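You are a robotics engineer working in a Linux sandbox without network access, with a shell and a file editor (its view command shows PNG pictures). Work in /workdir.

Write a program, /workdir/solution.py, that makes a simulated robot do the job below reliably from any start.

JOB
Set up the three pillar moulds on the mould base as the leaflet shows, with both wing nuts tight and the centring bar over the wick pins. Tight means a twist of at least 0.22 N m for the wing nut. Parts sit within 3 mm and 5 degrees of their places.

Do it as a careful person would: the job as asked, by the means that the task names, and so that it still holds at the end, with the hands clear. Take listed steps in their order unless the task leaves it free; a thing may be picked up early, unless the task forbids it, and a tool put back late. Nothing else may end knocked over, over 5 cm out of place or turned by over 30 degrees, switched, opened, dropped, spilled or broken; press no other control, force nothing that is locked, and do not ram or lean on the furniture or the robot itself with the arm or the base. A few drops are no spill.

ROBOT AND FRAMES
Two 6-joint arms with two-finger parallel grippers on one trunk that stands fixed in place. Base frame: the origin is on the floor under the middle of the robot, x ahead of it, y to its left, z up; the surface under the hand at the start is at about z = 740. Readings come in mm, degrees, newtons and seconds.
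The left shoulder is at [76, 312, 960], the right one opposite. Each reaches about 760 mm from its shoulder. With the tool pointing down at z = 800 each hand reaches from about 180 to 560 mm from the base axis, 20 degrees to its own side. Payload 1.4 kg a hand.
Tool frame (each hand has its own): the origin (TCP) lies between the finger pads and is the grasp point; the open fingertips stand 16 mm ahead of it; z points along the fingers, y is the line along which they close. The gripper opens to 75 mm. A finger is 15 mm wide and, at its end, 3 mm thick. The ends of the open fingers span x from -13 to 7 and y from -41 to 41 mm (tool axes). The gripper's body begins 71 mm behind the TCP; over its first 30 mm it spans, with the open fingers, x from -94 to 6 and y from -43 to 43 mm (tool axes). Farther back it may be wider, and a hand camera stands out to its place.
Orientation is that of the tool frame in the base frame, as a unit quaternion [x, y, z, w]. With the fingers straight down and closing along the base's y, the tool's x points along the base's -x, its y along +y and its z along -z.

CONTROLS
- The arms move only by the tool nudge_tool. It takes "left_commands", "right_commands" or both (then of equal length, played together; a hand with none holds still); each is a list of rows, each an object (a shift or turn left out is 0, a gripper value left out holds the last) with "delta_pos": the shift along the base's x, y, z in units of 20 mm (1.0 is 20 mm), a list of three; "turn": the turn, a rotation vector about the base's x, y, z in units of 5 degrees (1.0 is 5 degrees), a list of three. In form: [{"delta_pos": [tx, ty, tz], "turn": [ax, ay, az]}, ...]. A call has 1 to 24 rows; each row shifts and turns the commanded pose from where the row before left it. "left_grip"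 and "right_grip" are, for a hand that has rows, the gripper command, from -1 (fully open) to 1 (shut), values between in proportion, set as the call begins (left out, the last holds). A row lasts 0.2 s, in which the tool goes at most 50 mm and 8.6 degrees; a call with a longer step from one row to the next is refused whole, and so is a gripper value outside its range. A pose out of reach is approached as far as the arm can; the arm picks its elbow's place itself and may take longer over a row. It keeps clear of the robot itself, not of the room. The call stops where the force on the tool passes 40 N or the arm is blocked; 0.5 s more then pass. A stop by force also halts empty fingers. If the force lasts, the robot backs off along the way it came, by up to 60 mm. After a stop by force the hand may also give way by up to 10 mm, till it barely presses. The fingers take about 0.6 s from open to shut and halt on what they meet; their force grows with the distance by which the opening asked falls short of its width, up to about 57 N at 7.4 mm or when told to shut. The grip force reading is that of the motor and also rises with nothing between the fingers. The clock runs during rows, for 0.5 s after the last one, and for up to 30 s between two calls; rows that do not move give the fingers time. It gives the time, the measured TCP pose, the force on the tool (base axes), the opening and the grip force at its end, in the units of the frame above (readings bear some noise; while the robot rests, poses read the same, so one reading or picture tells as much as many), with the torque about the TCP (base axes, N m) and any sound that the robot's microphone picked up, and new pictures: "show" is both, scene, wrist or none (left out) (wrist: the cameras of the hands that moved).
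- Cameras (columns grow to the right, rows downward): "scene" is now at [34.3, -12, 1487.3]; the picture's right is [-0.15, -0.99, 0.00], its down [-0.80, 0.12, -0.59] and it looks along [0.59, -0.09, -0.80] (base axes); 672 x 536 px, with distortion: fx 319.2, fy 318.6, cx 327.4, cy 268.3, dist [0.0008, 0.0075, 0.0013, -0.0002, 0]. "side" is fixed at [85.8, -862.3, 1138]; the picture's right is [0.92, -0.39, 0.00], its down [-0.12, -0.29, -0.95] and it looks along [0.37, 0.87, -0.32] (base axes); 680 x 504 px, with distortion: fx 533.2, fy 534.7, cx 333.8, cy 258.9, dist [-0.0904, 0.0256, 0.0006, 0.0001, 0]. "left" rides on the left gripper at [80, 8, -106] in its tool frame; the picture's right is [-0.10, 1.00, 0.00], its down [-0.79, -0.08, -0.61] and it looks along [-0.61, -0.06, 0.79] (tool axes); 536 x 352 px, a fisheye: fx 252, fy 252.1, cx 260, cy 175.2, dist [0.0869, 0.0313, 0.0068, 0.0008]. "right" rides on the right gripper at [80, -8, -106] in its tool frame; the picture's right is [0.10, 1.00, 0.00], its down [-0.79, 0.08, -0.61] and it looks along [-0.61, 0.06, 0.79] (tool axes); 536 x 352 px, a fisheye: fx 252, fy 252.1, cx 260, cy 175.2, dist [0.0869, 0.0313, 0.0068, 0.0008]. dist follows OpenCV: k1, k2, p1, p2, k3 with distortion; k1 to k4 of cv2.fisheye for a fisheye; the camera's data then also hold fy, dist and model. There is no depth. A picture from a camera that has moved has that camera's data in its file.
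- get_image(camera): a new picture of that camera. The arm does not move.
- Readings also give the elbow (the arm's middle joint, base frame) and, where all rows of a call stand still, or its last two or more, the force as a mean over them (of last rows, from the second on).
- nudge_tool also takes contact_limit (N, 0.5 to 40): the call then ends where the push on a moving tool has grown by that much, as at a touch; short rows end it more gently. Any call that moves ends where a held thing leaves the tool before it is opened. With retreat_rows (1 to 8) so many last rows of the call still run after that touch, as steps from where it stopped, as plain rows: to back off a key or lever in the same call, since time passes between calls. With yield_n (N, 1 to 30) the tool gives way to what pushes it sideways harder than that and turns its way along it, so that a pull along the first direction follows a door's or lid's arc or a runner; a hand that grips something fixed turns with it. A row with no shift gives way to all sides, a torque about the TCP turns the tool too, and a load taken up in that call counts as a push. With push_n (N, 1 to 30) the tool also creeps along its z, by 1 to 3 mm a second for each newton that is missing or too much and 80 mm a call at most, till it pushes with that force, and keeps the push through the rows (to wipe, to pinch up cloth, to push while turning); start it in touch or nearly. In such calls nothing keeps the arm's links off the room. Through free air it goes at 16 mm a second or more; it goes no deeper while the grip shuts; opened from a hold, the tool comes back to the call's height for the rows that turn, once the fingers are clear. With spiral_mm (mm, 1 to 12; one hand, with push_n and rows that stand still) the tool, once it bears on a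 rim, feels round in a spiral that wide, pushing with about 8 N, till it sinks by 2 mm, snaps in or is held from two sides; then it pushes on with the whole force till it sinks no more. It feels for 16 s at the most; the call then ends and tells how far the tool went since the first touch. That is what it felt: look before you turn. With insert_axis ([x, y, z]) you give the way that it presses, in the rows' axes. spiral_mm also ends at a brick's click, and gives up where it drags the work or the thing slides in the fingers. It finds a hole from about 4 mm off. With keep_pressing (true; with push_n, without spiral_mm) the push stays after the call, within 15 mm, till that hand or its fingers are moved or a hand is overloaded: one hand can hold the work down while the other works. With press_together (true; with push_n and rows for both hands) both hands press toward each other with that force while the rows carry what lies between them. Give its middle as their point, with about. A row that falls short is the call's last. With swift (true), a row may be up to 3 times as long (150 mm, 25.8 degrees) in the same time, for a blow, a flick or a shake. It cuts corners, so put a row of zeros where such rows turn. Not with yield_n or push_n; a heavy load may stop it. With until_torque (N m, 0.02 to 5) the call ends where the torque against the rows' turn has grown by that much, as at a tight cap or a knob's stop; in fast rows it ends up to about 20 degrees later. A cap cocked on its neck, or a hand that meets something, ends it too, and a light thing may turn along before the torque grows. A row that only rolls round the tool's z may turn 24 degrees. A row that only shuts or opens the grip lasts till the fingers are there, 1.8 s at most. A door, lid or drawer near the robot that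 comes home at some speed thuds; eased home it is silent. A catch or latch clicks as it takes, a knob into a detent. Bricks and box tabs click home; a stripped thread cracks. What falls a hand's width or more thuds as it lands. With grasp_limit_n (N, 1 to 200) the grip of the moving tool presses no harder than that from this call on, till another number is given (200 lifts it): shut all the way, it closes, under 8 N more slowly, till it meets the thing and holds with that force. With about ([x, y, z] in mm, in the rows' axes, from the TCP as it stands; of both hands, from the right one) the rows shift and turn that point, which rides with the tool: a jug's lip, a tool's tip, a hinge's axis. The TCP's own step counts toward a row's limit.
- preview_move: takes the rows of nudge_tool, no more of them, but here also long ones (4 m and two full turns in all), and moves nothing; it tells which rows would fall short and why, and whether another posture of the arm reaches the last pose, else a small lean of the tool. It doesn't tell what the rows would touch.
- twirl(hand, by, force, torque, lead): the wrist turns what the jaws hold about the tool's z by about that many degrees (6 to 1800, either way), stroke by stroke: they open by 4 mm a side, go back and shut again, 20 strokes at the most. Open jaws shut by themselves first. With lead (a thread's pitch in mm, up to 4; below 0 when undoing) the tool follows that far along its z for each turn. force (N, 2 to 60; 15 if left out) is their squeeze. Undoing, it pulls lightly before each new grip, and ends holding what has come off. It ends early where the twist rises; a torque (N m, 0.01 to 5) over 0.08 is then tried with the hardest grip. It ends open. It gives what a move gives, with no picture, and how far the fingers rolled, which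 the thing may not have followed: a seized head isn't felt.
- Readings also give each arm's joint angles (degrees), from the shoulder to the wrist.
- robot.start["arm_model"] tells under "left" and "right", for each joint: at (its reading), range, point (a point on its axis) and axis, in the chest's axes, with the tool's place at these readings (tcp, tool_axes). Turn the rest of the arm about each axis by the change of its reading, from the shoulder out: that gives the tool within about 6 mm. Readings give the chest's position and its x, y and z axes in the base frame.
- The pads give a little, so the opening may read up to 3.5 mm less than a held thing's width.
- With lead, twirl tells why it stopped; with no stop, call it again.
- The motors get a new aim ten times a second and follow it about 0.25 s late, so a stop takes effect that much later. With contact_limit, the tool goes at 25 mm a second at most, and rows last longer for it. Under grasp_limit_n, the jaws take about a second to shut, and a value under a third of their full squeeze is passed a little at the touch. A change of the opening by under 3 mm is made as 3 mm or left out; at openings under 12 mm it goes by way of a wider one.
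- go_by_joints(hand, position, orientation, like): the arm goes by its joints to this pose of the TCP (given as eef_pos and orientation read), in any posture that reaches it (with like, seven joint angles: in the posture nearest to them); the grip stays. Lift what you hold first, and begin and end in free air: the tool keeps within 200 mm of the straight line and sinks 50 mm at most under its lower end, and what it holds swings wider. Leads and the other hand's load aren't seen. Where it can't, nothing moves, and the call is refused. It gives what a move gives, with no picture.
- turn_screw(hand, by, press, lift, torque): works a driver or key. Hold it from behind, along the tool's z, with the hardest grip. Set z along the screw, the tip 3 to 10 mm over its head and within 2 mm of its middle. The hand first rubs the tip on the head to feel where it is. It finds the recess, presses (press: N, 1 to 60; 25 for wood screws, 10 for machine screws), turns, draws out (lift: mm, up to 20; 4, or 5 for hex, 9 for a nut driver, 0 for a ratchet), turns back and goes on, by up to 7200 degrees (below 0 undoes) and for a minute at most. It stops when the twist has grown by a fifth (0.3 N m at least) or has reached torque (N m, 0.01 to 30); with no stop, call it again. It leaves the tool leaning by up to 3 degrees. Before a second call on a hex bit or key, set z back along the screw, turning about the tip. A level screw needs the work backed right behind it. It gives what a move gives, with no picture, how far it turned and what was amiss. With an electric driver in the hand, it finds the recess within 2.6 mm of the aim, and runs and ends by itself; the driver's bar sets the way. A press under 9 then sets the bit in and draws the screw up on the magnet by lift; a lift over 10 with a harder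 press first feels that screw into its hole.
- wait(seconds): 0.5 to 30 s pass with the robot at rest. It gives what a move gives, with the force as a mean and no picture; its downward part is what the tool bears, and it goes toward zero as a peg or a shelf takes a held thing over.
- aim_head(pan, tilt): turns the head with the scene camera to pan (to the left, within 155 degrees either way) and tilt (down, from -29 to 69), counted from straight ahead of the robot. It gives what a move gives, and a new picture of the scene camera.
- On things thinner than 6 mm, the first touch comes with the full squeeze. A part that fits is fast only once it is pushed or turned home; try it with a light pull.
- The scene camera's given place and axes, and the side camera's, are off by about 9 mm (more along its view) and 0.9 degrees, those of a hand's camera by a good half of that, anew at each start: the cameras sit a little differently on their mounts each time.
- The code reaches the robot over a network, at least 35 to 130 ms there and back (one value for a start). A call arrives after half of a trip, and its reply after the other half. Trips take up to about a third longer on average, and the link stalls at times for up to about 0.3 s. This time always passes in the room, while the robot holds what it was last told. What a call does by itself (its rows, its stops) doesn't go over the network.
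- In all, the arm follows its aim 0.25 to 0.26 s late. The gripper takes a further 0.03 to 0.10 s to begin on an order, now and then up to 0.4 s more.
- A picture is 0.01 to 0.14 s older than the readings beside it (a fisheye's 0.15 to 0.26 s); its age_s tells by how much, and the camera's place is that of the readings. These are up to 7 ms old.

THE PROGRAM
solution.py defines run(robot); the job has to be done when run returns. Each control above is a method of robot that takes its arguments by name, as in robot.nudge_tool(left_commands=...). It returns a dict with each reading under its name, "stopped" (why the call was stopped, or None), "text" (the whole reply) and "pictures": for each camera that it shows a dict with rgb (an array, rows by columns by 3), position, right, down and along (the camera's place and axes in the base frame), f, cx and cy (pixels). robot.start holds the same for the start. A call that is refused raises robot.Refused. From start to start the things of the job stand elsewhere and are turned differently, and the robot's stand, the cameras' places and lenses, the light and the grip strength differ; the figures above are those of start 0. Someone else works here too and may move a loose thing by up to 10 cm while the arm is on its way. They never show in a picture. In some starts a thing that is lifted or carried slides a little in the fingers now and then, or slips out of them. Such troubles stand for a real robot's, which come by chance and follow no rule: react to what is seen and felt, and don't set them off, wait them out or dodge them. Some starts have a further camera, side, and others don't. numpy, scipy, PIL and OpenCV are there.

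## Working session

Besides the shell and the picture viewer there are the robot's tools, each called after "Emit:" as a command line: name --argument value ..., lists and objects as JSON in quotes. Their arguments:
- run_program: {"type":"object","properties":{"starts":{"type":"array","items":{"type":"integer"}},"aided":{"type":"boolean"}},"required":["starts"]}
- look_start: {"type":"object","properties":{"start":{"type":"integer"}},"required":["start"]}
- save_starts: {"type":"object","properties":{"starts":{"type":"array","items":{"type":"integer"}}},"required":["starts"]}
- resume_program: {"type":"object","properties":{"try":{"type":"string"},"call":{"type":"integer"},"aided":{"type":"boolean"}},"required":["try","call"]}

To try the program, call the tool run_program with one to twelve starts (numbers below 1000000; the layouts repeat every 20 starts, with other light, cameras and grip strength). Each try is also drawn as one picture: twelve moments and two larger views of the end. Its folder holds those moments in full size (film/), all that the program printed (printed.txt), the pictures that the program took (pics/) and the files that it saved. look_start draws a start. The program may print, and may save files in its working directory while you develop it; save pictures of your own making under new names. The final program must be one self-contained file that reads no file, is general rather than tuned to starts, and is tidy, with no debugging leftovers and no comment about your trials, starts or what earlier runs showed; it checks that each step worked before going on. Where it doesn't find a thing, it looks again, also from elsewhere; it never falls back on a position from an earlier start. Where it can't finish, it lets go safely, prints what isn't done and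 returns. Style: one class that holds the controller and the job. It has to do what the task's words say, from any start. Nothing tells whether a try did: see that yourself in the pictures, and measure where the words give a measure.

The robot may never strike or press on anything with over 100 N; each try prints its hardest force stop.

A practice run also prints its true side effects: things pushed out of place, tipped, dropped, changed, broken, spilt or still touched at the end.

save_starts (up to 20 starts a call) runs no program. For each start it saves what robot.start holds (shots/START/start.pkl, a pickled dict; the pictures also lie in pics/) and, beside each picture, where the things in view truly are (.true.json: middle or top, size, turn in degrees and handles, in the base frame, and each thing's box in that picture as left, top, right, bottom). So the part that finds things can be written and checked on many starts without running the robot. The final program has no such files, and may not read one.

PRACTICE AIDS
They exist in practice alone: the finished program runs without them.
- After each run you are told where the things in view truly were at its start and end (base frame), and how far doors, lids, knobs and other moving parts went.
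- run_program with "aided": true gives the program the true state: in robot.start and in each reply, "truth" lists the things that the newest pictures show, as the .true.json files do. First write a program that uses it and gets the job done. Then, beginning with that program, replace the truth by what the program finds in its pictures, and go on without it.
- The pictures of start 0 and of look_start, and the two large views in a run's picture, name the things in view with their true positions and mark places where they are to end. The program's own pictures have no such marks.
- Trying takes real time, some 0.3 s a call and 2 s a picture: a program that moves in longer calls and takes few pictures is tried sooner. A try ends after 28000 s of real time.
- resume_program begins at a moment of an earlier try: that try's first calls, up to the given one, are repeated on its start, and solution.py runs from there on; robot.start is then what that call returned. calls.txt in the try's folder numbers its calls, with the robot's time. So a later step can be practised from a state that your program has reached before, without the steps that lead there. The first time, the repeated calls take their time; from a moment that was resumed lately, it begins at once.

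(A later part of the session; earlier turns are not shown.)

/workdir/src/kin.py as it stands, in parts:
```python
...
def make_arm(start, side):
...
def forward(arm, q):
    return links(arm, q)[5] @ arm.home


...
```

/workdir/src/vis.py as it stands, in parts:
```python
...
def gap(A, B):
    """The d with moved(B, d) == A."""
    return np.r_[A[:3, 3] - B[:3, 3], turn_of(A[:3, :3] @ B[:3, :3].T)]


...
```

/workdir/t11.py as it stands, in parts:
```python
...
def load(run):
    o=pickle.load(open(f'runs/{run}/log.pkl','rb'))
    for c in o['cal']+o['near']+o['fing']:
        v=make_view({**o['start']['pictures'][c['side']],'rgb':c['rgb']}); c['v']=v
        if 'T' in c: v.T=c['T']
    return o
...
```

Emit:
resume_program --try "017_start1" --call 306 --aided true

```text
start 1: the program ran to its end; ended at 589 s after 55 calls; force stops 0; side effects: none; picture: runs/018_start1/film.png
truly, at the start (base frame, mm): mould base middle [382.0, -100.0, 798.0], turned 148.0 degrees; small seal middle [303.0, 169.0, 753.0], turned 103.0 degrees; wick pin middle [530.0, 248.0, 814.0], turned -87.0 degrees; small mould tube middle [485.0, 94.0, 789.0], turned -42.0 degrees; medium seal middle [338.0, 63.0, 755.0], turned 87.0 degrees; wick pin middle [534.0, 178.0, 814.0], turned -87.0 degrees; medium mould tube middle [381.0, 174.0, 789.0], turned 97.0 degrees; large seal middle [311.0, 246.0, 755.0], turned 29.0 degrees; wick pin middle [537.0, 109.0, 814.0], turned -87.0 degrees; large mould tube middle [474.0, 181.0, 789.0], turned 33.0 degrees; clamp plate middle [410.0, -421.0, 761.0], turned 0.0 degrees; centring bar middle [390.0, -549.0, 746.0], turned -169.0 degrees; wing nut middle [311.0, -320.0, 755.0], turned 90.0 degrees; wing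 nut middle [401.0, -361.0, 755.0], turned -157.0 degrees; black bag middle [140.0, 766.0, 949.0], its own corners [[8.0, 570.0, 948.0], [271.0, 570.0, 951.0], [271.0, 970.0, 948.0], [8.0, 970.0, 948.0]], 100% lying open; clamp board middle [410.0, -395.0, 749.0], turned -90.0 degrees
truly, at the end (base frame, mm): mould base middle [382.0, -100.0, 798.0], turned 148.0 degrees; small seal middle [433.0, -132.0, 765.0], turned 83.0 degrees; wick pin middle [433.0, -132.0, 819.0], turned -104.0 degrees; small mould tube middle [485.0, 94.0, 789.0], turned -42.0 degrees; medium seal middle [381.0, -101.0, 765.0], turned 120.0 degrees; wick pin middle [381.0, -101.0, 819.0], turned 84.0 degrees; medium mould tube middle [381.0, 174.0, 789.0], turned 97.0 degrees; large seal middle [331.0, -68.0, 765.0], turned 45.0 degrees; wick pin middle [331.0, -69.0, 810.0], turned -132.0 degrees; large mould tube middle [474.0, 181.0, 789.0], turned 33.0 degrees; clamp plate middle [410.0, -421.0, 761.0], turned 0.0 degrees; centring bar middle [390.0, -549.0, 746.0], turned -169.0 degrees; wing nut middle [311.0, -320.0, 755.0], turned 90.0 degrees; wing nut middle [401.0, -361.0, 755.0], turned -157.0 degrees; seal board middle [442.0, 174.0, 755.0], turned -87.0 degrees; clamp board middle [410.0, -395.0, 749.0], turned -90.0 degrees
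[ 0.3 -0.2 -0.1] [-1.5, -0.1, 2.9] [381.0, -102.0, 823.0] 1
[ 0.2 -0.2 -0.2] [0.2, -0.6, 3.5] [381.0, -102.0, 823.0] 1
[ 0.  -0.4 -0.3] [0.9, 0.6, 5.6] [381.0, -102.0, 823.0] 1
[ 0.  -0.3 -0.4] [0.1, 0.0, 6.6] [381.0, -102.0, 823.0] 1
[-0.3 -0.4 -0.7] [-0.1, 0.2, 8.4] [381.0, -102.0, 823.0] 2
[-0.5  0.1 -0.8] [-0.8, -0.1, 9.6] [381.0, -102.0, 823.0] 2
[-0.5  0.1 -1. ] [0.9, 0.4, 11.0] [381.0, -102.0, 823.0] 2
[-0.   0.4 -4.7] [-0.4, -0.5, 10.3] [381.0, -102.0, 819.0] 1
[-0.   0.4 -5.2] [-0.9, -0.5, 10.4] [381.0, -101.0, 819.0] 1
[([433.0, -132.0, 819.0], 0), ([381.0, -101.0, 819.0], 1), ([331.0, -69.0, 824.0], 0)]
[ 0.  -0.  -0.1] [-0.3, -1.1, 1.2] [331.0, -69.0, 824.0] 0
[ 0.  -0.4 -0.5] [-1.6, 0.4, 3.2] [331.0, -69.0, 824.0] 0
[-0.2 -0.  -0.7] [-0.9, 0.4, 4.4] [331.0, -69.0, 824.0] 0
[ 0.5  0.2 -1.3] [-1.4, -0.2, 5.6] [331.0, -69.0, 823.0] 0
[ 0.4  0.6 -1.6] [-0.1, 0.3, 8.3] [331.0, -69.0, 823.0] 0
[ 0.6  1.2 -4.2] [-0.2, -1.0, 7.7] [332.0, -68.0, 820.0] 0
[ 0.4  1.1 -4.7] [-1.2, -1.0, 9.1] [331.0, -68.0, 820.0] 0
[  0.2   0.8 -11.3] [-0.3, -0.8, 6.7] [331.0, -69.0, 813.0] 0
[  0.4   0.6 -14.6] [-0.5, -0.7, 6.1] [331.0, -69.0, 810.0] 0
[([433.0, -132.0, 819.0], 0), ([381.0, -101.0, 819.0], 1), ([331.0, -69.0, 810.0], 0)]
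calls 361 real 143
```

```bash
cd /workdir; cat > t21.py <<'E'
import sys; sys.path.insert(0,'src')
from kin import *
import pickle
np.set_printoptions(precision=2,suppress=True,linewidth=190)
for s in (1,14,3):
    A=[];B=[]
    out=pickle.load(open(f'runs/015_start{s}/fr.pkl','rb')); st=pickle.load(open(f'runs/015_start{s}/start.pkl','rb'))
    for rec,side in zip(out,('right','right','left')):
        a=make_arm(st,side)
        c=np.array([r[1] for r in rec]); qi=np.array([r[2] for r in rec]); qr=np.array([r[3] for r in rec]); W=np.array([np.r_[r[4],r[5]] for r in rec])
        J=np.array([gap(forward(a,qr[0]+d),forward(a,qr[0]))*100 for d in np.eye(6)/100]).T
        e=np.array([gap(A_,B_) for A_,B_ in zip(forward(a,qi),forward(a,qr))]); q=qr+e[:,:3]@np.linalg.pinv(J[:3]).T
        Js=J.copy(); Js[:3]*=180/np.pi/1000
        tau=-W@Js; lag=np.radians(c-q); A.append(lag-lag.mean(0)); B.append(tau-tau.mean(0))
    A=np.concatenate(A);B=np.concatenate(B); print(s,(A*B).sum(0)/(A*A).sum(0),[round(np.corrcoef(A[:,j],B[:,j])[0,1],2) for j in range(6)])
E
python t21.py
```

```text
1 [24.11  5.99 30.57  3.81  0.76  1.25] [np.float64(0.3), np.float64(0.11), np.float64(0.33), np.float64(0.07), np.float64(0.03), np.float64(0.11)]
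14 [28.46  4.37 11.12  8.14  0.16  4.41] [np.float64(0.33), np.float64(0.08), np.float64(0.11), np.float64(0.16), np.float64(0.01), np.float64(0.39)]
3 [22.44 16.65 23.64  3.96  5.72  2.6 ] [np.float64(0.26), np.float64(0.27), np.float64(0.25), np.float64(0.09), np.float64(0.23), np.float64(0.25)]
```

```bash
cd /workdir && ls && wc -l src/*.py && cat src/vis.py
```

```text
003_start18.pkl
003_start5.pkl
D.pkl
G.pkl
H.pkl
N.pkl
build.py
cam.py
dev.py
devtail.py
fake.py
fv.py
layouts.txt
lib0.py
mk.py
mont.py
nutfit.pkl
old_vis.py
pics
pv.py
runs
s1.py
s2.py
s3.py
s4.py
s5.py
shots
solution.py
src
start0
t1.py
t10.py
t11.py
t12.py
t13.py
t14.py
t15.py
t16.py
t17.py
t18.py
t19.py
t2.py
t20.py
t21.py
t3.py
t4.py
t5.py
t6.py
t7.py
t8.py
t9.py
t_list.py
t_list2.py
t_plan.py
tmp
v
x1.py
x2.py
x3.py
  217 src/ctl.py
  201 src/job.py
  170 src/kin.py
  100 src/shapes.py
  288 src/vis.py
  976 total
from functools import lru_cache
from types import SimpleNamespace as Bag

import cv2
import numpy as np
from scipy.optimize import least_squares
from scipy.spatial import ConvexHull
from scipy.spatial.transform import Rotation

X, Y, Z = np.eye(3)


def unit(v):
    v = np.asarray(v, float)
    return v / (np.linalg.norm(v, axis=-1, keepdims=True) + 1e-12)


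def turn(v):
    """Rotation matrix of a rotation vector in degrees."""
    return cv2.Rodrigues(np.radians(np.asarray(v, float)))[0]


def turn_of(R):
    return Rotation.from_matrix(R).as_rotvec(degrees=True)


def frame(p=(0, 0, 0), R=None):
    T = np.eye(4)
    T[:3, 3] = p
    if R is not None:
        T[:3, :3] = R
    return T


def inv(T):
    return frame(-T[:3, 3] @ T[:3, :3], T[:3, :3].T)


def put(T, P):
    return np.asarray(P, float) @ T[:3, :3].T + T[:3, 3]


def moved(T, d):
    """T shifted by d[:3] and turned by d[3:] about its own origin, in outer axes."""
    return frame(T[:3, 3] + d[:3], turn(d[3:]) @ T[:3, :3])


def gap(A, B):
    """The d with moved(B, d) == A."""
    return np.r_[A[:3, 3] - B[:3, 3], turn_of(A[:3, :3] @ B[:3, :3].T)]


def solid(points, sign=1, style='step', pitch=3.0, tint=None):
    """A convex body (sign 1) or cavity (sign -1) with sample points along its edges."""
    points = np.asarray(points, float)
    hull = ConvexHull(points)
    normals = hull.equations[:, :3]
    rows = []
    for i, face in enumerate(hull.simplices):
        for k, j in enumerate(hull.neighbors[i]):
            if j > i and normals[i] @ normals[j] < .99999:
                a, b = points[np.delete(face, k)]
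                length = np.linalg.norm(b - a)
                n = max(1, round(length / pitch))
                rows += [np.r_[a + (b - a) * (s + .5) / n, (b - a) / length, normals[i], normals[j], length / n]
                         for s in range(n)]
    return Bag(sign=sign, style=style, tint=tint, planes=np.unique(hull.equations.round(5), axis=0), edges=np.array(rows),
               points=points[hull.vertices], centre=points.mean(0),
               reach=np.linalg.norm(points - points.mean(0), axis=1).max())


def ring(r, z, x=0., n=None):
    a = np.linspace(0, 2 * np.pi, n or (48 if r > 12 else 24 if r > 3 else 16), endpoint=False)
    r = r / np.cos(a[1] / 2) ** .7
    return np.c_[x + r * np.cos(a), r * np.sin(a), z + 0 * a]


def rod(r, z0, z1, x=0., r1=None, **more):
    low = ring(r, z0, x)
    return solid(np.r_[low, ring(r1 or r, z1, x, len(low))], **more)


def box(xs, ys, zs, **more):
    return solid([(x, y, z) for x in xs for y in ys for z in zs], **more)


def depth_in(solids, P, D, start=.15, end=None):
    """How much material the rays P + t D pass for t from start to end."""
    total = np.zeros(len(P))
    end = np.full(len(P), 1e4) if end is None else end
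    for s in solids:
        w = s.centre - P
        near = np.flatnonzero((w * w).sum(1) - (w * D).sum(1) ** 2 < s.reach ** 2)
        if len(near):
            rate = D[near] @ s.planes[:, :3].T
            t = -(P[near] @ s.planes[:, :3].T + s.planes[:, 3]) / np.where(abs(rate) < 1e-9, 1e-9, rate)
            t0 = np.maximum(np.where(rate <= -1e-9, t, -1e9).max(1), start)
            t1 = np.minimum(np.where(rate > -1e-9, t, 1e9).min(1), end[near])
            total[near] += s.sign * np.maximum(t1 - t0, 0)
    return total


def make_view(pic):
    rgb = pic['rgb']
    axes = Rotation.from_matrix(np.array([pic['right'], pic['down'], pic['along']], float).T).as_matrix()
    v = Bag(rgb=rgb, T=frame(pic['position'], axes), f=np.array([pic['f'], pic.get('fy', pic['f'])]),
            c=np.array([pic['cx'], pic['cy']]), k=np.array(pic.get('dist', np.zeros(5)), float),
            fish=pic.get('model') == 'fisheye', size=np.array(rgb.shape[1::-1]))
    smooth = cv2.GaussianBlur(rgb.astype(np.float32), (0, 0), .6)
    r, g, b = np.moveaxis(smooth, 2, 0)
    level = np.percentile(g, 80)
    v.smooth, v.level = smooth, level
    v.lab = np.dstack([(r + g + b) / 3, 1.6 * (r - g), 1.1 * ((r + g) / 2 - b)]) * np.float32(180 / level)
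    total = r + g + b + .15 * level
    v.tints = {'red': (r - g) / total / .33, 'blue': (b - r) / total / .3, 'brass': (np.minimum(r, g) - b) / total / .24}
    v.images = {None: v.lab, **{name: np.minimum(t, 1.1)[..., None] * 120 for name, t in v.tints.items()}}
    v.free = np.ones(rgb.shape[:2], np.uint8)
    if v.fish:
        dark = ((smooth.max(2) < .48 * level) & (np.ptp(smooth, axis=2) < .12 * level)).astype(np.uint8)
        _, labels = cv2.connectedComponents(cv2.morphologyEx(dark, cv2.MORPH_OPEN, np.ones((3, 3))))
        hand = np.isin(labels, np.setdiff1d(labels[-70:, 180:340], [0])).astype(np.uint8)
        v.hand = hand
        v.free = 1 - cv2.dilate(hand, np.ones((7, 7)))
    return v


def lens(v, C):
    """Pixels of points given in the camera's frame."""
    k = v.k
    if v.fish:
        r = np.hypot(C[..., 0], C[..., 1]) + 1e-9
        t = np.minimum(np.arctan2(r, C[..., 2]), 1.6)
        m = t * np.polyval([k[3], k[2], k[1], k[0], 1], t * t) / r
        return C[..., :2] * m[..., None] * v.f + v.c
    x, y = np.moveaxis(np.clip(C[..., :2] / np.maximum(C[..., 2:], 1), -2, 2), -1, 0)
    rr = x * x + y * y
    m = np.polyval([k[4], k[1], k[0], 1], rr)
    return np.stack([x * m + 2 * k[2] * x * y + k[3] * (rr + 2 * x * x),
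                     y * m + 2 * k[3] * x * y + k[2] * (rr + 2 * y * y)], -1) * v.f + v.c


def pixel(v, P):
    return lens(v, put(inv(v.T), P))


def ray(v, uv):
    uv = np.asarray(uv, float)
    w = (uv - v.c) / v.f
    for _ in range(40):
        r = np.linalg.norm(w, axis=-1, keepdims=True) + 1e-9
        C = np.concatenate([w * np.sin(r) / r, np.cos(r)] if v.fish else [w, r * 0 + 1], -1)
        w = w + .5 * (uv - lens(v, C * 100)) / v.f
    return unit(C) @ v.T[:3, :3].T


def at_height(v, uv, z):
    d = ray(v, uv)
    return v.T[:3, 3] + d * ((z - v.T[2, 3]) / np.minimum(d[..., 2], -.05))[..., None]


def sample(image, uv):
    flat = uv.reshape(-1, 2).astype(np.float32)
    flat = np.r_[flat, np.zeros((-len(flat) % 512, 2), np.float32)].reshape(-1, 512, 2)
    out = cv2.remap(image, flat, None, cv2.INTER_LINEAR, borderMode=cv2.BORDER_REPLICATE)
    return out.reshape((-1,) + image.shape[2:])[:uv.size // 2].reshape(uv.shape[:-1] + image.shape[2:])


def outline(v, shape, T, others=()):
    """The edge points of a shape at T that the view should show."""
    eye = put(inv(T), v.T[:3, 3])
    parts = []
    for i, s in enumerate(shape):
        if s.style:
            e = s.edges
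            d = eye - e[:, :3]
            limb = (d * e[:, 6:9]).sum(1) * (d * e[:, 9:12]).sum(1) < 0
            sharp = (e[:, 6:9] * e[:, 9:12]).sum(1) < .8
            keep = limb if s.tint or s.style == 'limb' else sharp | (limb & (s.sign > 0))
            if s.style in ('line', 'top'):
                keep = (e[:, 2] > s.points[:, 2].max() - .01)
            parts.append(np.c_[e[keep], np.full(keep.sum(), s.style == 'line'), np.full(keep.sum(), i)])
    e = np.concatenate(parts)
    P = put(T, e[:, :3])
    uv = pixel(v, P)
    along = pixel(v, P + .1 * e[:, 3:6] @ T[:3, :3].T) - uv
    ok = ((uv > 3) & (uv < v.size - 4)).all(1)
    ok[ok] = v.free[tuple(uv[ok, ::-1].round().astype(int).T)] > 0
    for body, at in [(shape, T), *others]:
        Q = put(inv(at), P[ok])
        D = put(inv(at), v.T[:3, 3]) - Q
        start = -300 if body is shape and shape[0].tint else .15
        ok[ok] = depth_in(body, Q, unit(D), start, np.linalg.norm(D, axis=1)) < .3
    e, uv, along = e[ok], uv[ok], along[ok]
    return Bag(P=e[:, :3], tangent=e[:, 3:6], uv=uv, normal=unit(along[:, ::-1] * [1, -1]), line=e[:, 13] > 0,
               part=e[:, 14].astype(int), tint=shape[0].tint, span=np.minimum(np.linalg.norm(along, axis=1) * 10 * e[:, 12], 6))


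def profiles(v, o, reach):
    """Edge strength across each outline point, every half pixel."""
    s = np.arange(-2 * reach - 3, 2 * reach + 3.1) / 2
    along = o.normal[:, ::-1] * [1, -1]
    uv = o.uv[:, None, None] + o.normal[:, None, None] * s[:, None, None] + along[:, None, None] * np.c_[[-1, 0, 1]]
    I = sample(v.images[o.tint], uv).mean(2)
    step = np.linalg.norm(I[:, 4:-2] - I[:, 2:-4], axis=2)
    dip = np.maximum(np.minimum(I[:, 6:, 0], I[:, :-6, 0]) - I[:, 3:-3, 0], 0)
    dip = np.where(dip > 0, (I[:, 6:, 0] + I[:, :-6, 0]) / 2 - I[:, 3:-3, 0], 0)
    return s[3:-3], np.where(o.line[:, None], dip, step)


def match(v, o, reach):
    """The nearest clear edge across each outline point: its offset in pixels and its weight."""
    s, g = profiles(v, o, reach)
    mid, before, after = g[:, 1:-1], g[:, :-2], g[:, 2:]
    worth = (mid >= before) * (mid > after) * mid / (mid + 12) * np.exp(-(s[1:-1] / reach) ** 2)
    i = np.arange(len(g)), worth.argmax(1)
    offset = s[1:-1][i[1]] + .25 * (after[i] - before[i]) / np.maximum(2 * mid[i] - before[i] - after[i], 1e-3)
    weight = (worth[i] > 0) * mid[i] ** 2 / (mid[i] ** 2 + 36)
    return np.clip(offset, -reach, reach), weight


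def fit(views, shape, T, doubt, others=(), reaches=(5, 3, 2, 2), prior=None, slack=.01):
    """Move the shape till its edges lie on those in the views.

    doubt is how far (mm, degrees) the prior may be off; each view may be shifted by about slack mm."""
    prior = T if prior is None else prior
    n = 6 + 2 * len(views)
    stiff = np.diag([0] * 6 + [(np.linalg.norm(v.T[:3, 3] - T[:3, 3]) / v.f[0] / slack) ** 2 for v in views for _ in 'uv'])
    stiff[:6, :6] = np.diag(1 / np.array(doubt, float) ** 2) if np.ndim(doubt) == 1 else np.linalg.inv(doubt)
    shifts = np.zeros((len(views), 2))
    for reach in reaches:
        rows, misses, weights, spans = [], [], [], []
        for i, v in enumerate(views):
            o = outline(v, shape, T, others)
            if len(o.P) > 5:
                A = np.zeros((len(o.P), n))
                A[:, :6] = np.transpose([((pixel(v, put(moved(T, d), o.P)) - o.uv) * o.normal).sum(1) * 20
                                         for d in np.eye(6) / 20])
                A[:, 6 + 2 * i:8 + 2 * i] = o.normal
                o.uv = o.uv + shifts[i]
                offset, weight = match(v, o, reach)
                rows, misses, weights, spans = rows + [A], misses + [-offset], weights + [weight], spans + [o.span]
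        if not rows:
            return Bag(T=T, score=0., seen=0., info=stiff[:6, :6])
        A, r, weight, span = map(np.concatenate, (rows, misses, weights, spans))
        d = np.zeros(n)
        for soft in (reach / 2, reach / 3, reach / 4, reach / 5):
            w = .5 * weight * span / (1 + ((r + A @ d) / soft) ** 2)
            info = A.T @ (A * w[:, None]) + stiff
            d = -np.linalg.solve(info, A.T @ (w * r) + stiff @ np.r_[gap(T, prior), shifts.ravel()])
        T, shifts = moved(T, d[:6]), shifts + d[6:].reshape(-1, 2)
    return Bag(T=T, score=(weight * span) @ np.exp(-(r + A @ d) ** 2) / span.sum(), seen=span.sum(),
               info=np.linalg.inv(np.linalg.inv(info)[:6, :6]))


def grain(v, blur):
    """Edge direction as a doubled-angle vector that saturates with contrast."""
    if not hasattr(v, 'grain'):
        gx, gy = (cv2.Sobel(v.lab, -1, *d) / 8 for d in ((1, 0), (0, 1)))
        v.grain = np.dstack([(gx * gx - gy * gy).sum(2), 2 * (gx * gy).sum(2)])
        v.grain *= (v.free / ((gx * gx + gy * gy).sum(2) + 30))[..., None]
    return cv2.GaussianBlur(v.grain, (0, 0), blur)


def slide(v, shape, T, reach, others=(), turns=(0,), scales=(1,)):
    """Search shifts of the outline within reach pixels; gives the pose that fits best."""
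    o = outline(v, shape, T, others)
    if len(o.P) < 6:
        return T
    field = grain(v, 1.2)
    eye = v.T[:3, 3]
    middle = put(T, o.P).mean(0)
    sight = unit(middle - eye)
    across = unit(np.cross(sight, v.T[:3, 1]))
    plane = np.array([across, np.cross(sight, across)]) * np.linalg.norm(middle - eye) / v.f[0]
    steps = np.arange(-reach, reach + .1, 1.5)
    steps = np.stack(np.meshgrid(steps, steps), -1).reshape(-1, 2)
    double = np.c_[o.normal[:, 0] ** 2 - o.normal[:, 1] ** 2, 2 * o.normal.prod(1)] * o.span[:, None]
    best = []
    for angle in turns:
        for scale in scales:
            S = frame(middle + (middle - eye) * (scale - 1), turn(sight * angle)) @ frame(-middle) @ T
            P = put(S, o.P)
            uv = pixel(v, P)
            slope = np.array([pixel(v, P + d) - uv for d in plane])
            votes = np.einsum('snk,nk->s', sample(field, uv + np.tensordot(steps, slope, 1)), double)
            votes *= 1 - .15 * (steps ** 2).sum(1) / reach ** 2
            best.append((votes.max(), frame(steps[votes.argmax()] @ plane) @ S))
    return max(best, key=lambda b: b[0])[1]
```

```bash
cd /workdir && cat src/kin.py src/shapes.py
```

```text
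from vis import *
#--
JOINTS = [0, 1, 3, 4, 5, 6]
SAG = np.array([0, .03, .03, .3, .75, .5])


def spin(axis, degrees):
    """Rotation matrices about one axis for an array of angles."""
    K = np.cross(np.eye(3), axis)
    a = np.radians(degrees)[..., None, None]
    return np.eye(3) + np.sin(a) * K + (1 - np.cos(a)) * (K @ K)


def angle(axis, a, b):
    """The angle from a to b about the axis, in degrees."""
    return np.degrees(np.arctan2(np.cross(a, b) @ axis, (a * b).sum(-1) - (a @ axis) * (b @ axis)))


def wrap(degrees, period=360):
    return (degrees + period / 2) % period - period / 2


def reading(reply, side):
    return frame(reply[side + '_eef_pos'], Rotation.from_quat(reply[side + '_orientation']).as_matrix())


def make_arm(start, side):
    model = start['arm_model'][side]
    chest = frame(start['chest position'], np.array(start['chest axes']).T)
    arm = Bag(side=side, at=np.array(model['at'])[JOINTS], limits=np.array(model['range'])[JOINTS],
              points=put(chest, model['point'])[JOINTS], axes=unit(model['axis'])[JOINTS] @ chest[:3, :3].T,
              home=chest @ frame(model['tcp'], Rotation.from_matrix(np.array(model['tool_axes']).T).as_matrix()))
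    arm.wrist = arm.points[5] + arm.axes[5] * ((arm.points[4] - arm.points[5]) @ arm.axes[5])
    return arm


def links(arm, q):
    """How far each of the six links has moved from its place in the arm's model; q may be an array of postures."""
    q = np.asarray(q, float)
    out = np.zeros((6,) + q.shape[:-1] + (4, 4))
    out[..., 3, 3] = 1
    for i, (point, axis) in enumerate(zip(arm.points, arm.axes)):
        R = spin(axis, q[..., i] - arm.at[i])
        out[i, ..., :3, :3], out[i, ..., :3, 3] = R, point - R @ point
        if i:
            out[i] = out[i - 1] @ out[i]
    return out


def forward(arm, q):
    return links(arm, q)[5] @ arm.home


def inverse(arm, T):
    """The elbow-up joint angles for one or many tool poses; the elbow is straight where the arm is too short."""
    up, pitch, _, _, swing, roll = arm.axes
    foot, shoulder, elbow, forearm = arm.points[:4]

    def apply(R, v):
        return (R @ v[..., None])[..., 0]
    G = T @ inv(arm.home)
    wrist = G[..., :3, :3] @ arm.wrist + G[..., :3, 3] - foot
    outward = np.cross(up, pitch) * np.sign(np.cross(up, pitch) @ (arm.wrist - foot))
    q1 = angle(up, outward, wrist)
    R = spin(up, -q1) @ G[..., :3, :3]
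    lean = angle(pitch, roll, R @ roll)
    R = spin(pitch, -lean) @ R
    q5 = angle(swing, roll, R @ roll)
    q6 = angle(roll, swing, spin(swing, -q5) @ R @ swing)
    span = apply(spin(up, -q1), wrist) + foot - spin(pitch, lean) @ (arm.wrist - forearm) - shoulder
    upper, lower = elbow - shoulder, forearm - elbow
    a, b = np.linalg.norm(upper), np.linalg.norm(lower)
    cos = ((span * span).sum(-1) - a * a - b * b) / (2 * a * b)
    bend = angle(pitch, upper, lower)
    q3 = np.sign(bend) * np.degrees(np.arccos(np.clip(cos, -1, 1))) - bend
    q2 = angle(pitch, upper + spin(pitch, q3) @ lower, span)
    middle = arm.limits.mean(1)
    return middle + wrap(arm.at + np.stack([q1, q2, q3, lean - q2 - q3, q5, q6], -1) - middle)


def gravity(arm, q):
    """The torque (N m) of the arm's own weight at each joint."""
    L = links(arm, q)
    p = arm.points
    masses = [(1, .6, (p[1] + p[2]) / 2), (1, .7, p[2]), (2, .5, (p[2] + p[3]) / 2), (2, .4, p[3]), (3, .4, p[4]),
              (4, .4, p[5]), (5, .7, put(arm.home, [-35, 0, -85]))]
    torque = np.zeros(np.shape(q))
    for i in range(1, 6):
        lever = sum(kg * (L[k] @ [*at, 1] - L[i] @ [*p[i], 1]) for k, kg, at in masses if k >= i)[..., :3]
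        torque[..., i] = (np.cross(lever, -.0098 * Z) * (L[i][..., :3, :3] @ arm.axes[i])).sum(-1)
    return torque


def set_errors(arm, errors):
    """Take on the errors of the camera's mount, the joints' zeros, their sag and the arm's foot."""
    mount, arm.offset, sag, foot = errors
    arm.mount = arm.given @ frame(mount[:3], turn(mount[3:]))
    arm.sag = SAG + sag
    arm.foot = frame(arm.points[0] + foot[:3], turn(foot[3:] - .9 * Y)) @ frame(-arm.points[0])


def carried(arm, q, play=0):
    """Where the tool truly is at these joint readings."""
    return arm.foot @ forward(arm, q + play + arm.offset + arm.sag * gravity(arm, q))


def joints(arm, T):
    """The joint readings at which the tool truly is at these poses."""
    q = inverse(arm, inv(arm.foot) @ T)
    return q - arm.offset - arm.sag * gravity(arm, q)


def between(A, B, step=30., degrees=6.):
    """Poses on the straight way from A to B, without A."""
    d = gap(B, A)
    n = int(max(np.linalg.norm(d[:3]) / step, np.linalg.norm(d[3:]) / degrees)) + 1
    return np.array([moved(A, d * (i + 1) / n) for i in range(n)])


def pointing(azimuth, tilt=0., roll=0.):
    """Tool axes that point down, leaning toward the azimuth by tilt and rolled about the tool's own z."""
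    return spin(Z, azimuth) @ spin(Y, 180 - np.asarray(tilt, float)) @ spin(Z, roll)


def frames(p, R):
    """An array of poses from arrays of places and axes."""
    T = np.zeros(np.broadcast_shapes(np.shape(p)[:-1], np.shape(R)[:-2]) + (4, 4))
    T[..., :3, :3], T[..., :3, 3], T[..., 3, 3] = R, p, 1
    return T


def spread(*axes):
    """All combinations of the given values, one flat array for each axis."""
    return [a.ravel() for a in np.meshgrid(*(np.asarray(a, float) for a in axes), indexing='ij')]


def room(arm, q):
    """How many degrees the postures keep from the joints' limits and from a stretched elbow."""
    limits = arm.limits + [[0, 0], [0, 0], [26, -18], [0, 0], [15, -15], [0, 0]]
    return np.minimum(q - limits[:, 0], limits[:, 1] - q).min(-1)


@lru_cache
def hand_balls(opening):
    """Balls (x, y, z, radius) in the tool frame that fill the hand, the more amply the farther from its tips."""
    balls = []
    for z in (14.5, 11, 7, 2, -4, -11, -19, -28, -38, -48):
        r = np.interp(z, [-45, -5, 16], [13, 3.5, 1.5])
        back = np.interp(z, [-45, -38, -24, 0, 16], [-97, -70, -42, -21, -7.6])
        for x in np.linspace(back + r, 6.5 - r, int((6.5 - back) / max(1.8 * r, 4)) + 1):
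            balls += [(x, side * (opening / 2 + r), z, r) for side in (-1, 1)]
    balls += [(x, y, -60, 15) for x in (-82, -58, -33, -8) for y in (-32, -11, 11, 32)]
    balls += [(x, y, -84, 15) for x in (-82, -45, -8) for y in (-30, 0, 30)]
    balls += [(-44, 0, z, 32) for z in (-110, -140, -170)] + [(85, 0, -117, 26), (50, 0, -120, 14), (15, 0, -120, 16)]
    balls = np.array(balls, float)
    balls[:, 3] += .03 * (14.5 - balls[:, 2])
    return balls


def distance(thing, P):
    """Signed distance of points from a thing's blocks (middle, half sizes, whether round about z)."""
    Q = put(inv(thing.T), P)
    least = np.full(Q.shape[:-1], 1e3)
    for block in thing.blocks:
        d = abs(Q - block[:3])
        if block[6]:
            d[..., 0], d[..., 1] = np.hypot(d[..., 0], d[..., 1]), -1e3
        d -= block[3:6]
        least = np.minimum(least, np.linalg.norm(np.maximum(d, 0), axis=-1) + np.minimum(d.max(-1), 0))
    return least
from kin import *
#--
TABLE, BOARD = 740., 749.
SIZES = {'large': (60, 28.5), 'medium': (0, 24.5), 'small': (-60, 20.5)}
POST, DECK, FLOOR, SHOULDER, STUD = 106., 20., 18.5, 101.8, 116.
SEAL_FLOOR, PIN_FOOT = 22., 11.
ROUND = frames(np.zeros(3), spin(Z, np.arange(0, 360, 15)))


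def block(xs, ys, zs):
    return [np.mean(xs), np.mean(ys), np.mean(zs), np.ptp(xs) / 2, np.ptp(ys) / 2, np.ptp(zs) / 2, 0]


def drum(r, z0, z1, x=0.):
    return [x, 0, (z0 + z1) / 2, r, r, (z1 - z0) / 2, 1]


def make_thing(kind, shape, blocks, **more):
    return Bag(**{'kind': kind, 'name': kind, 'shape': shape, 'blocks': np.array(blocks, float), 'T': None,
                  'seat': None, **more})


def grasp(at, tilt, width, yaw=0., pad=(-2, 0, 5), cost=0.):
    """A way to hold a part: the pads' point lies at a point of the part, the tool leans about its closing line."""
    R = pointing(yaw, tilt)
    return Bag(T=frame(at - R @ pad, R), pad=np.array(pad, float), width=width, cost=cost + ((tilt - 8) / 25) ** 2)


def tip_grasp(at, tilt, width, yaw=0., cost=0.):
    """A grasp with the very tips, whose lowest corner comes down to the point's height."""
    x = np.interp(tilt, [-40, 0, 40], [-6.5, -1, 5.5])
    lift = max((6.5 - x) * np.sin(np.radians(tilt)), (-7.6 - x) * np.sin(np.radians(tilt)))
    return grasp(at + Z * lift, tilt, width, yaw, (x, 0, 16), cost)


def make_base():
    shape = [box((-120, 120), (-41.8, 41.8), (0, DECK))]
    blocks = [block((-120, 120), (-42, 42), (0, DECK))]
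    for x, r in SIZES.values():
        shape += [rod(r + 1.1, 16.75, DECK, x, sign=-1, style=None), rod(r + 1.1, 18.74, 18.75, x, sign=0, style='line'),
                  rod(2.3, 6, 16.75, x, sign=-1, style='top')]
    for x in (-POST, POST):
        shape += [rod(8.75, DECK, SHOULDER, x), rod(3.8, SHOULDER, 113.5, x)]
        blocks += [drum(9, DECK, SHOULDER, x), drum(4, SHOULDER, STUD, x)]
    return make_thing('base', shape, blocks)


def make_board(name, *ledges):
    sides = [((-130, 130), (-110, 110), (0, 9)), *ledges]
    return make_thing('board', [box(*s, pitch=6) for s in sides], [block(*s) for s in sides], name=name)


def make_seal(size):
    x, r = SIZES[size]
    shape = [rod(r, 0, 13, tint='red'), rod(2.4, 0, 4, sign=-1, style=None), rod(r - 3.2, 4, 13, sign=-1, style=None)]
    grasps = [tip_grasp(np.array([0, side * (r - 1.6), 6.]), tilt, 3) for side in (-1, 1) for tilt in (-24, -12, 0, 12, 24, 36, 46)]
    return make_thing('seal', shape, [drum(r, 0, 13)], name=size + ' seal', home=frame([x, 0, FLOOR]), same=ROUND,
                      grasps=grasps, rise=7, mouth=1.5, force=20)


def make_pin(size):
    shape = [rod(2, 0, 126)]
    return make_thing('pin', shape, [drum(2, 0, 126)], name=size + ' wick pin', home=frame([SIZES[size][0], 0, PIN_FOOT]),
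                      same=ROUND, grasps=[grasp(Z * 98, tilt, 4) for tilt in range(-36, 73, 12)], rise=26, mouth=11, force=40)


def make_tube(size):
    x, r = SIZES[size]
    shape = [rod(r - 4, 0, 80, style='limb'), rod(r - 5.5, 0, 80, sign=-1)]
    same = np.r_[ROUND, ROUND @ frame(Z * 80, turn(X * 180))]
    return make_thing('tube', shape, [drum(r - 4, 0, 80)], name=size + ' tube', home=frame([x, 0, SEAL_FLOOR]), same=same,
                      grasps=[grasp(Z * 67, tilt, 2 * r - 8) for tilt in range(-48, 85, 12)], rise=122, mouth=9.5, force=15)


def make_plate():
    shape = [box((-118, 118), (-28, 28), (0, 6), tint='blue')]
    shape += [rod(r - 6.5, 0, 6, x, sign=-1, tint='blue') for x, r in SIZES.values()]
    shape += [rod(4.5, 0, 6, x, sign=-1, tint='blue') for x in (-POST, POST)]
    grasps = [tip_grasp(np.array([x, 0, -4.]), tilt, 56, yaw, cost=(x / 25) ** 2)
              for x in (-25, 0, 25) for tilt in (-15, 0, 15, 30) for yaw in (0, 180)]
    return make_thing('plate', shape, [block((-118, 118), (-28, 28), (0, 6))], name='clamp plate',
                      home=frame(Z * SHOULDER), same=np.eye(4)[None], grasps=grasps, rise=42, mouth=14, force=40)


def make_bar():
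    shape = [box((-76, 76), (-8, 8), (0, 12), pitch=2)]
    for x, _ in SIZES.values():
        shape += [rod(2.4, 9.4, 12, x, r1=4.5, sign=-1, style='top'), rod(2.4, 0, 9.4, x, sign=-1, style=None)]
    grasps = [tip_grasp(np.array([x, 0, 2.5]), tilt, 16, cost=(x / 40) ** 2) for x in (-30, 0, 30) for tilt in (-15, 0, 15, 30, 42)]
    return make_thing('bar', shape, [block((-76, 76), (-8, 8), (0, 12))], name='centring bar',
                      home=frame(Z * (SHOULDER + 6)), same=ROUND[::12], grasps=grasps, rise=36, mouth=29, force=20)


def make_nut(x):
    wing = [(7.5, 0), (14.8, 5.1), (19.7, 12), (19.1, 18.8), (13, 20), (8, 17.5), (5.4, 9.6)]
    shape = [solid(np.r_[ring(7.5, 0, n=24), ring(6.1, 10, n=24)], tint='brass', pitch=1.5)]
    shape += [solid([(side * a, y, z) for a, z in wing for y in (-1.4, 1.4)], tint='brass', pitch=1.5) for side in (-1, 1)]
    grasps = [tip_grasp(Z * 6., tilt, 39, 90) for tilt in (-24, -12, 0, 12, 24, 36)]
    return make_thing('nut', shape, [drum(7.5, 0, 10), block((-19.7, 19.7), (-1.5, 1.5), (3, 20))],
                      name='wing nut', home=frame([x, 0, STUD]), same=ROUND[::12], grasps=grasps, rise=8, mouth=2, force=20)
```

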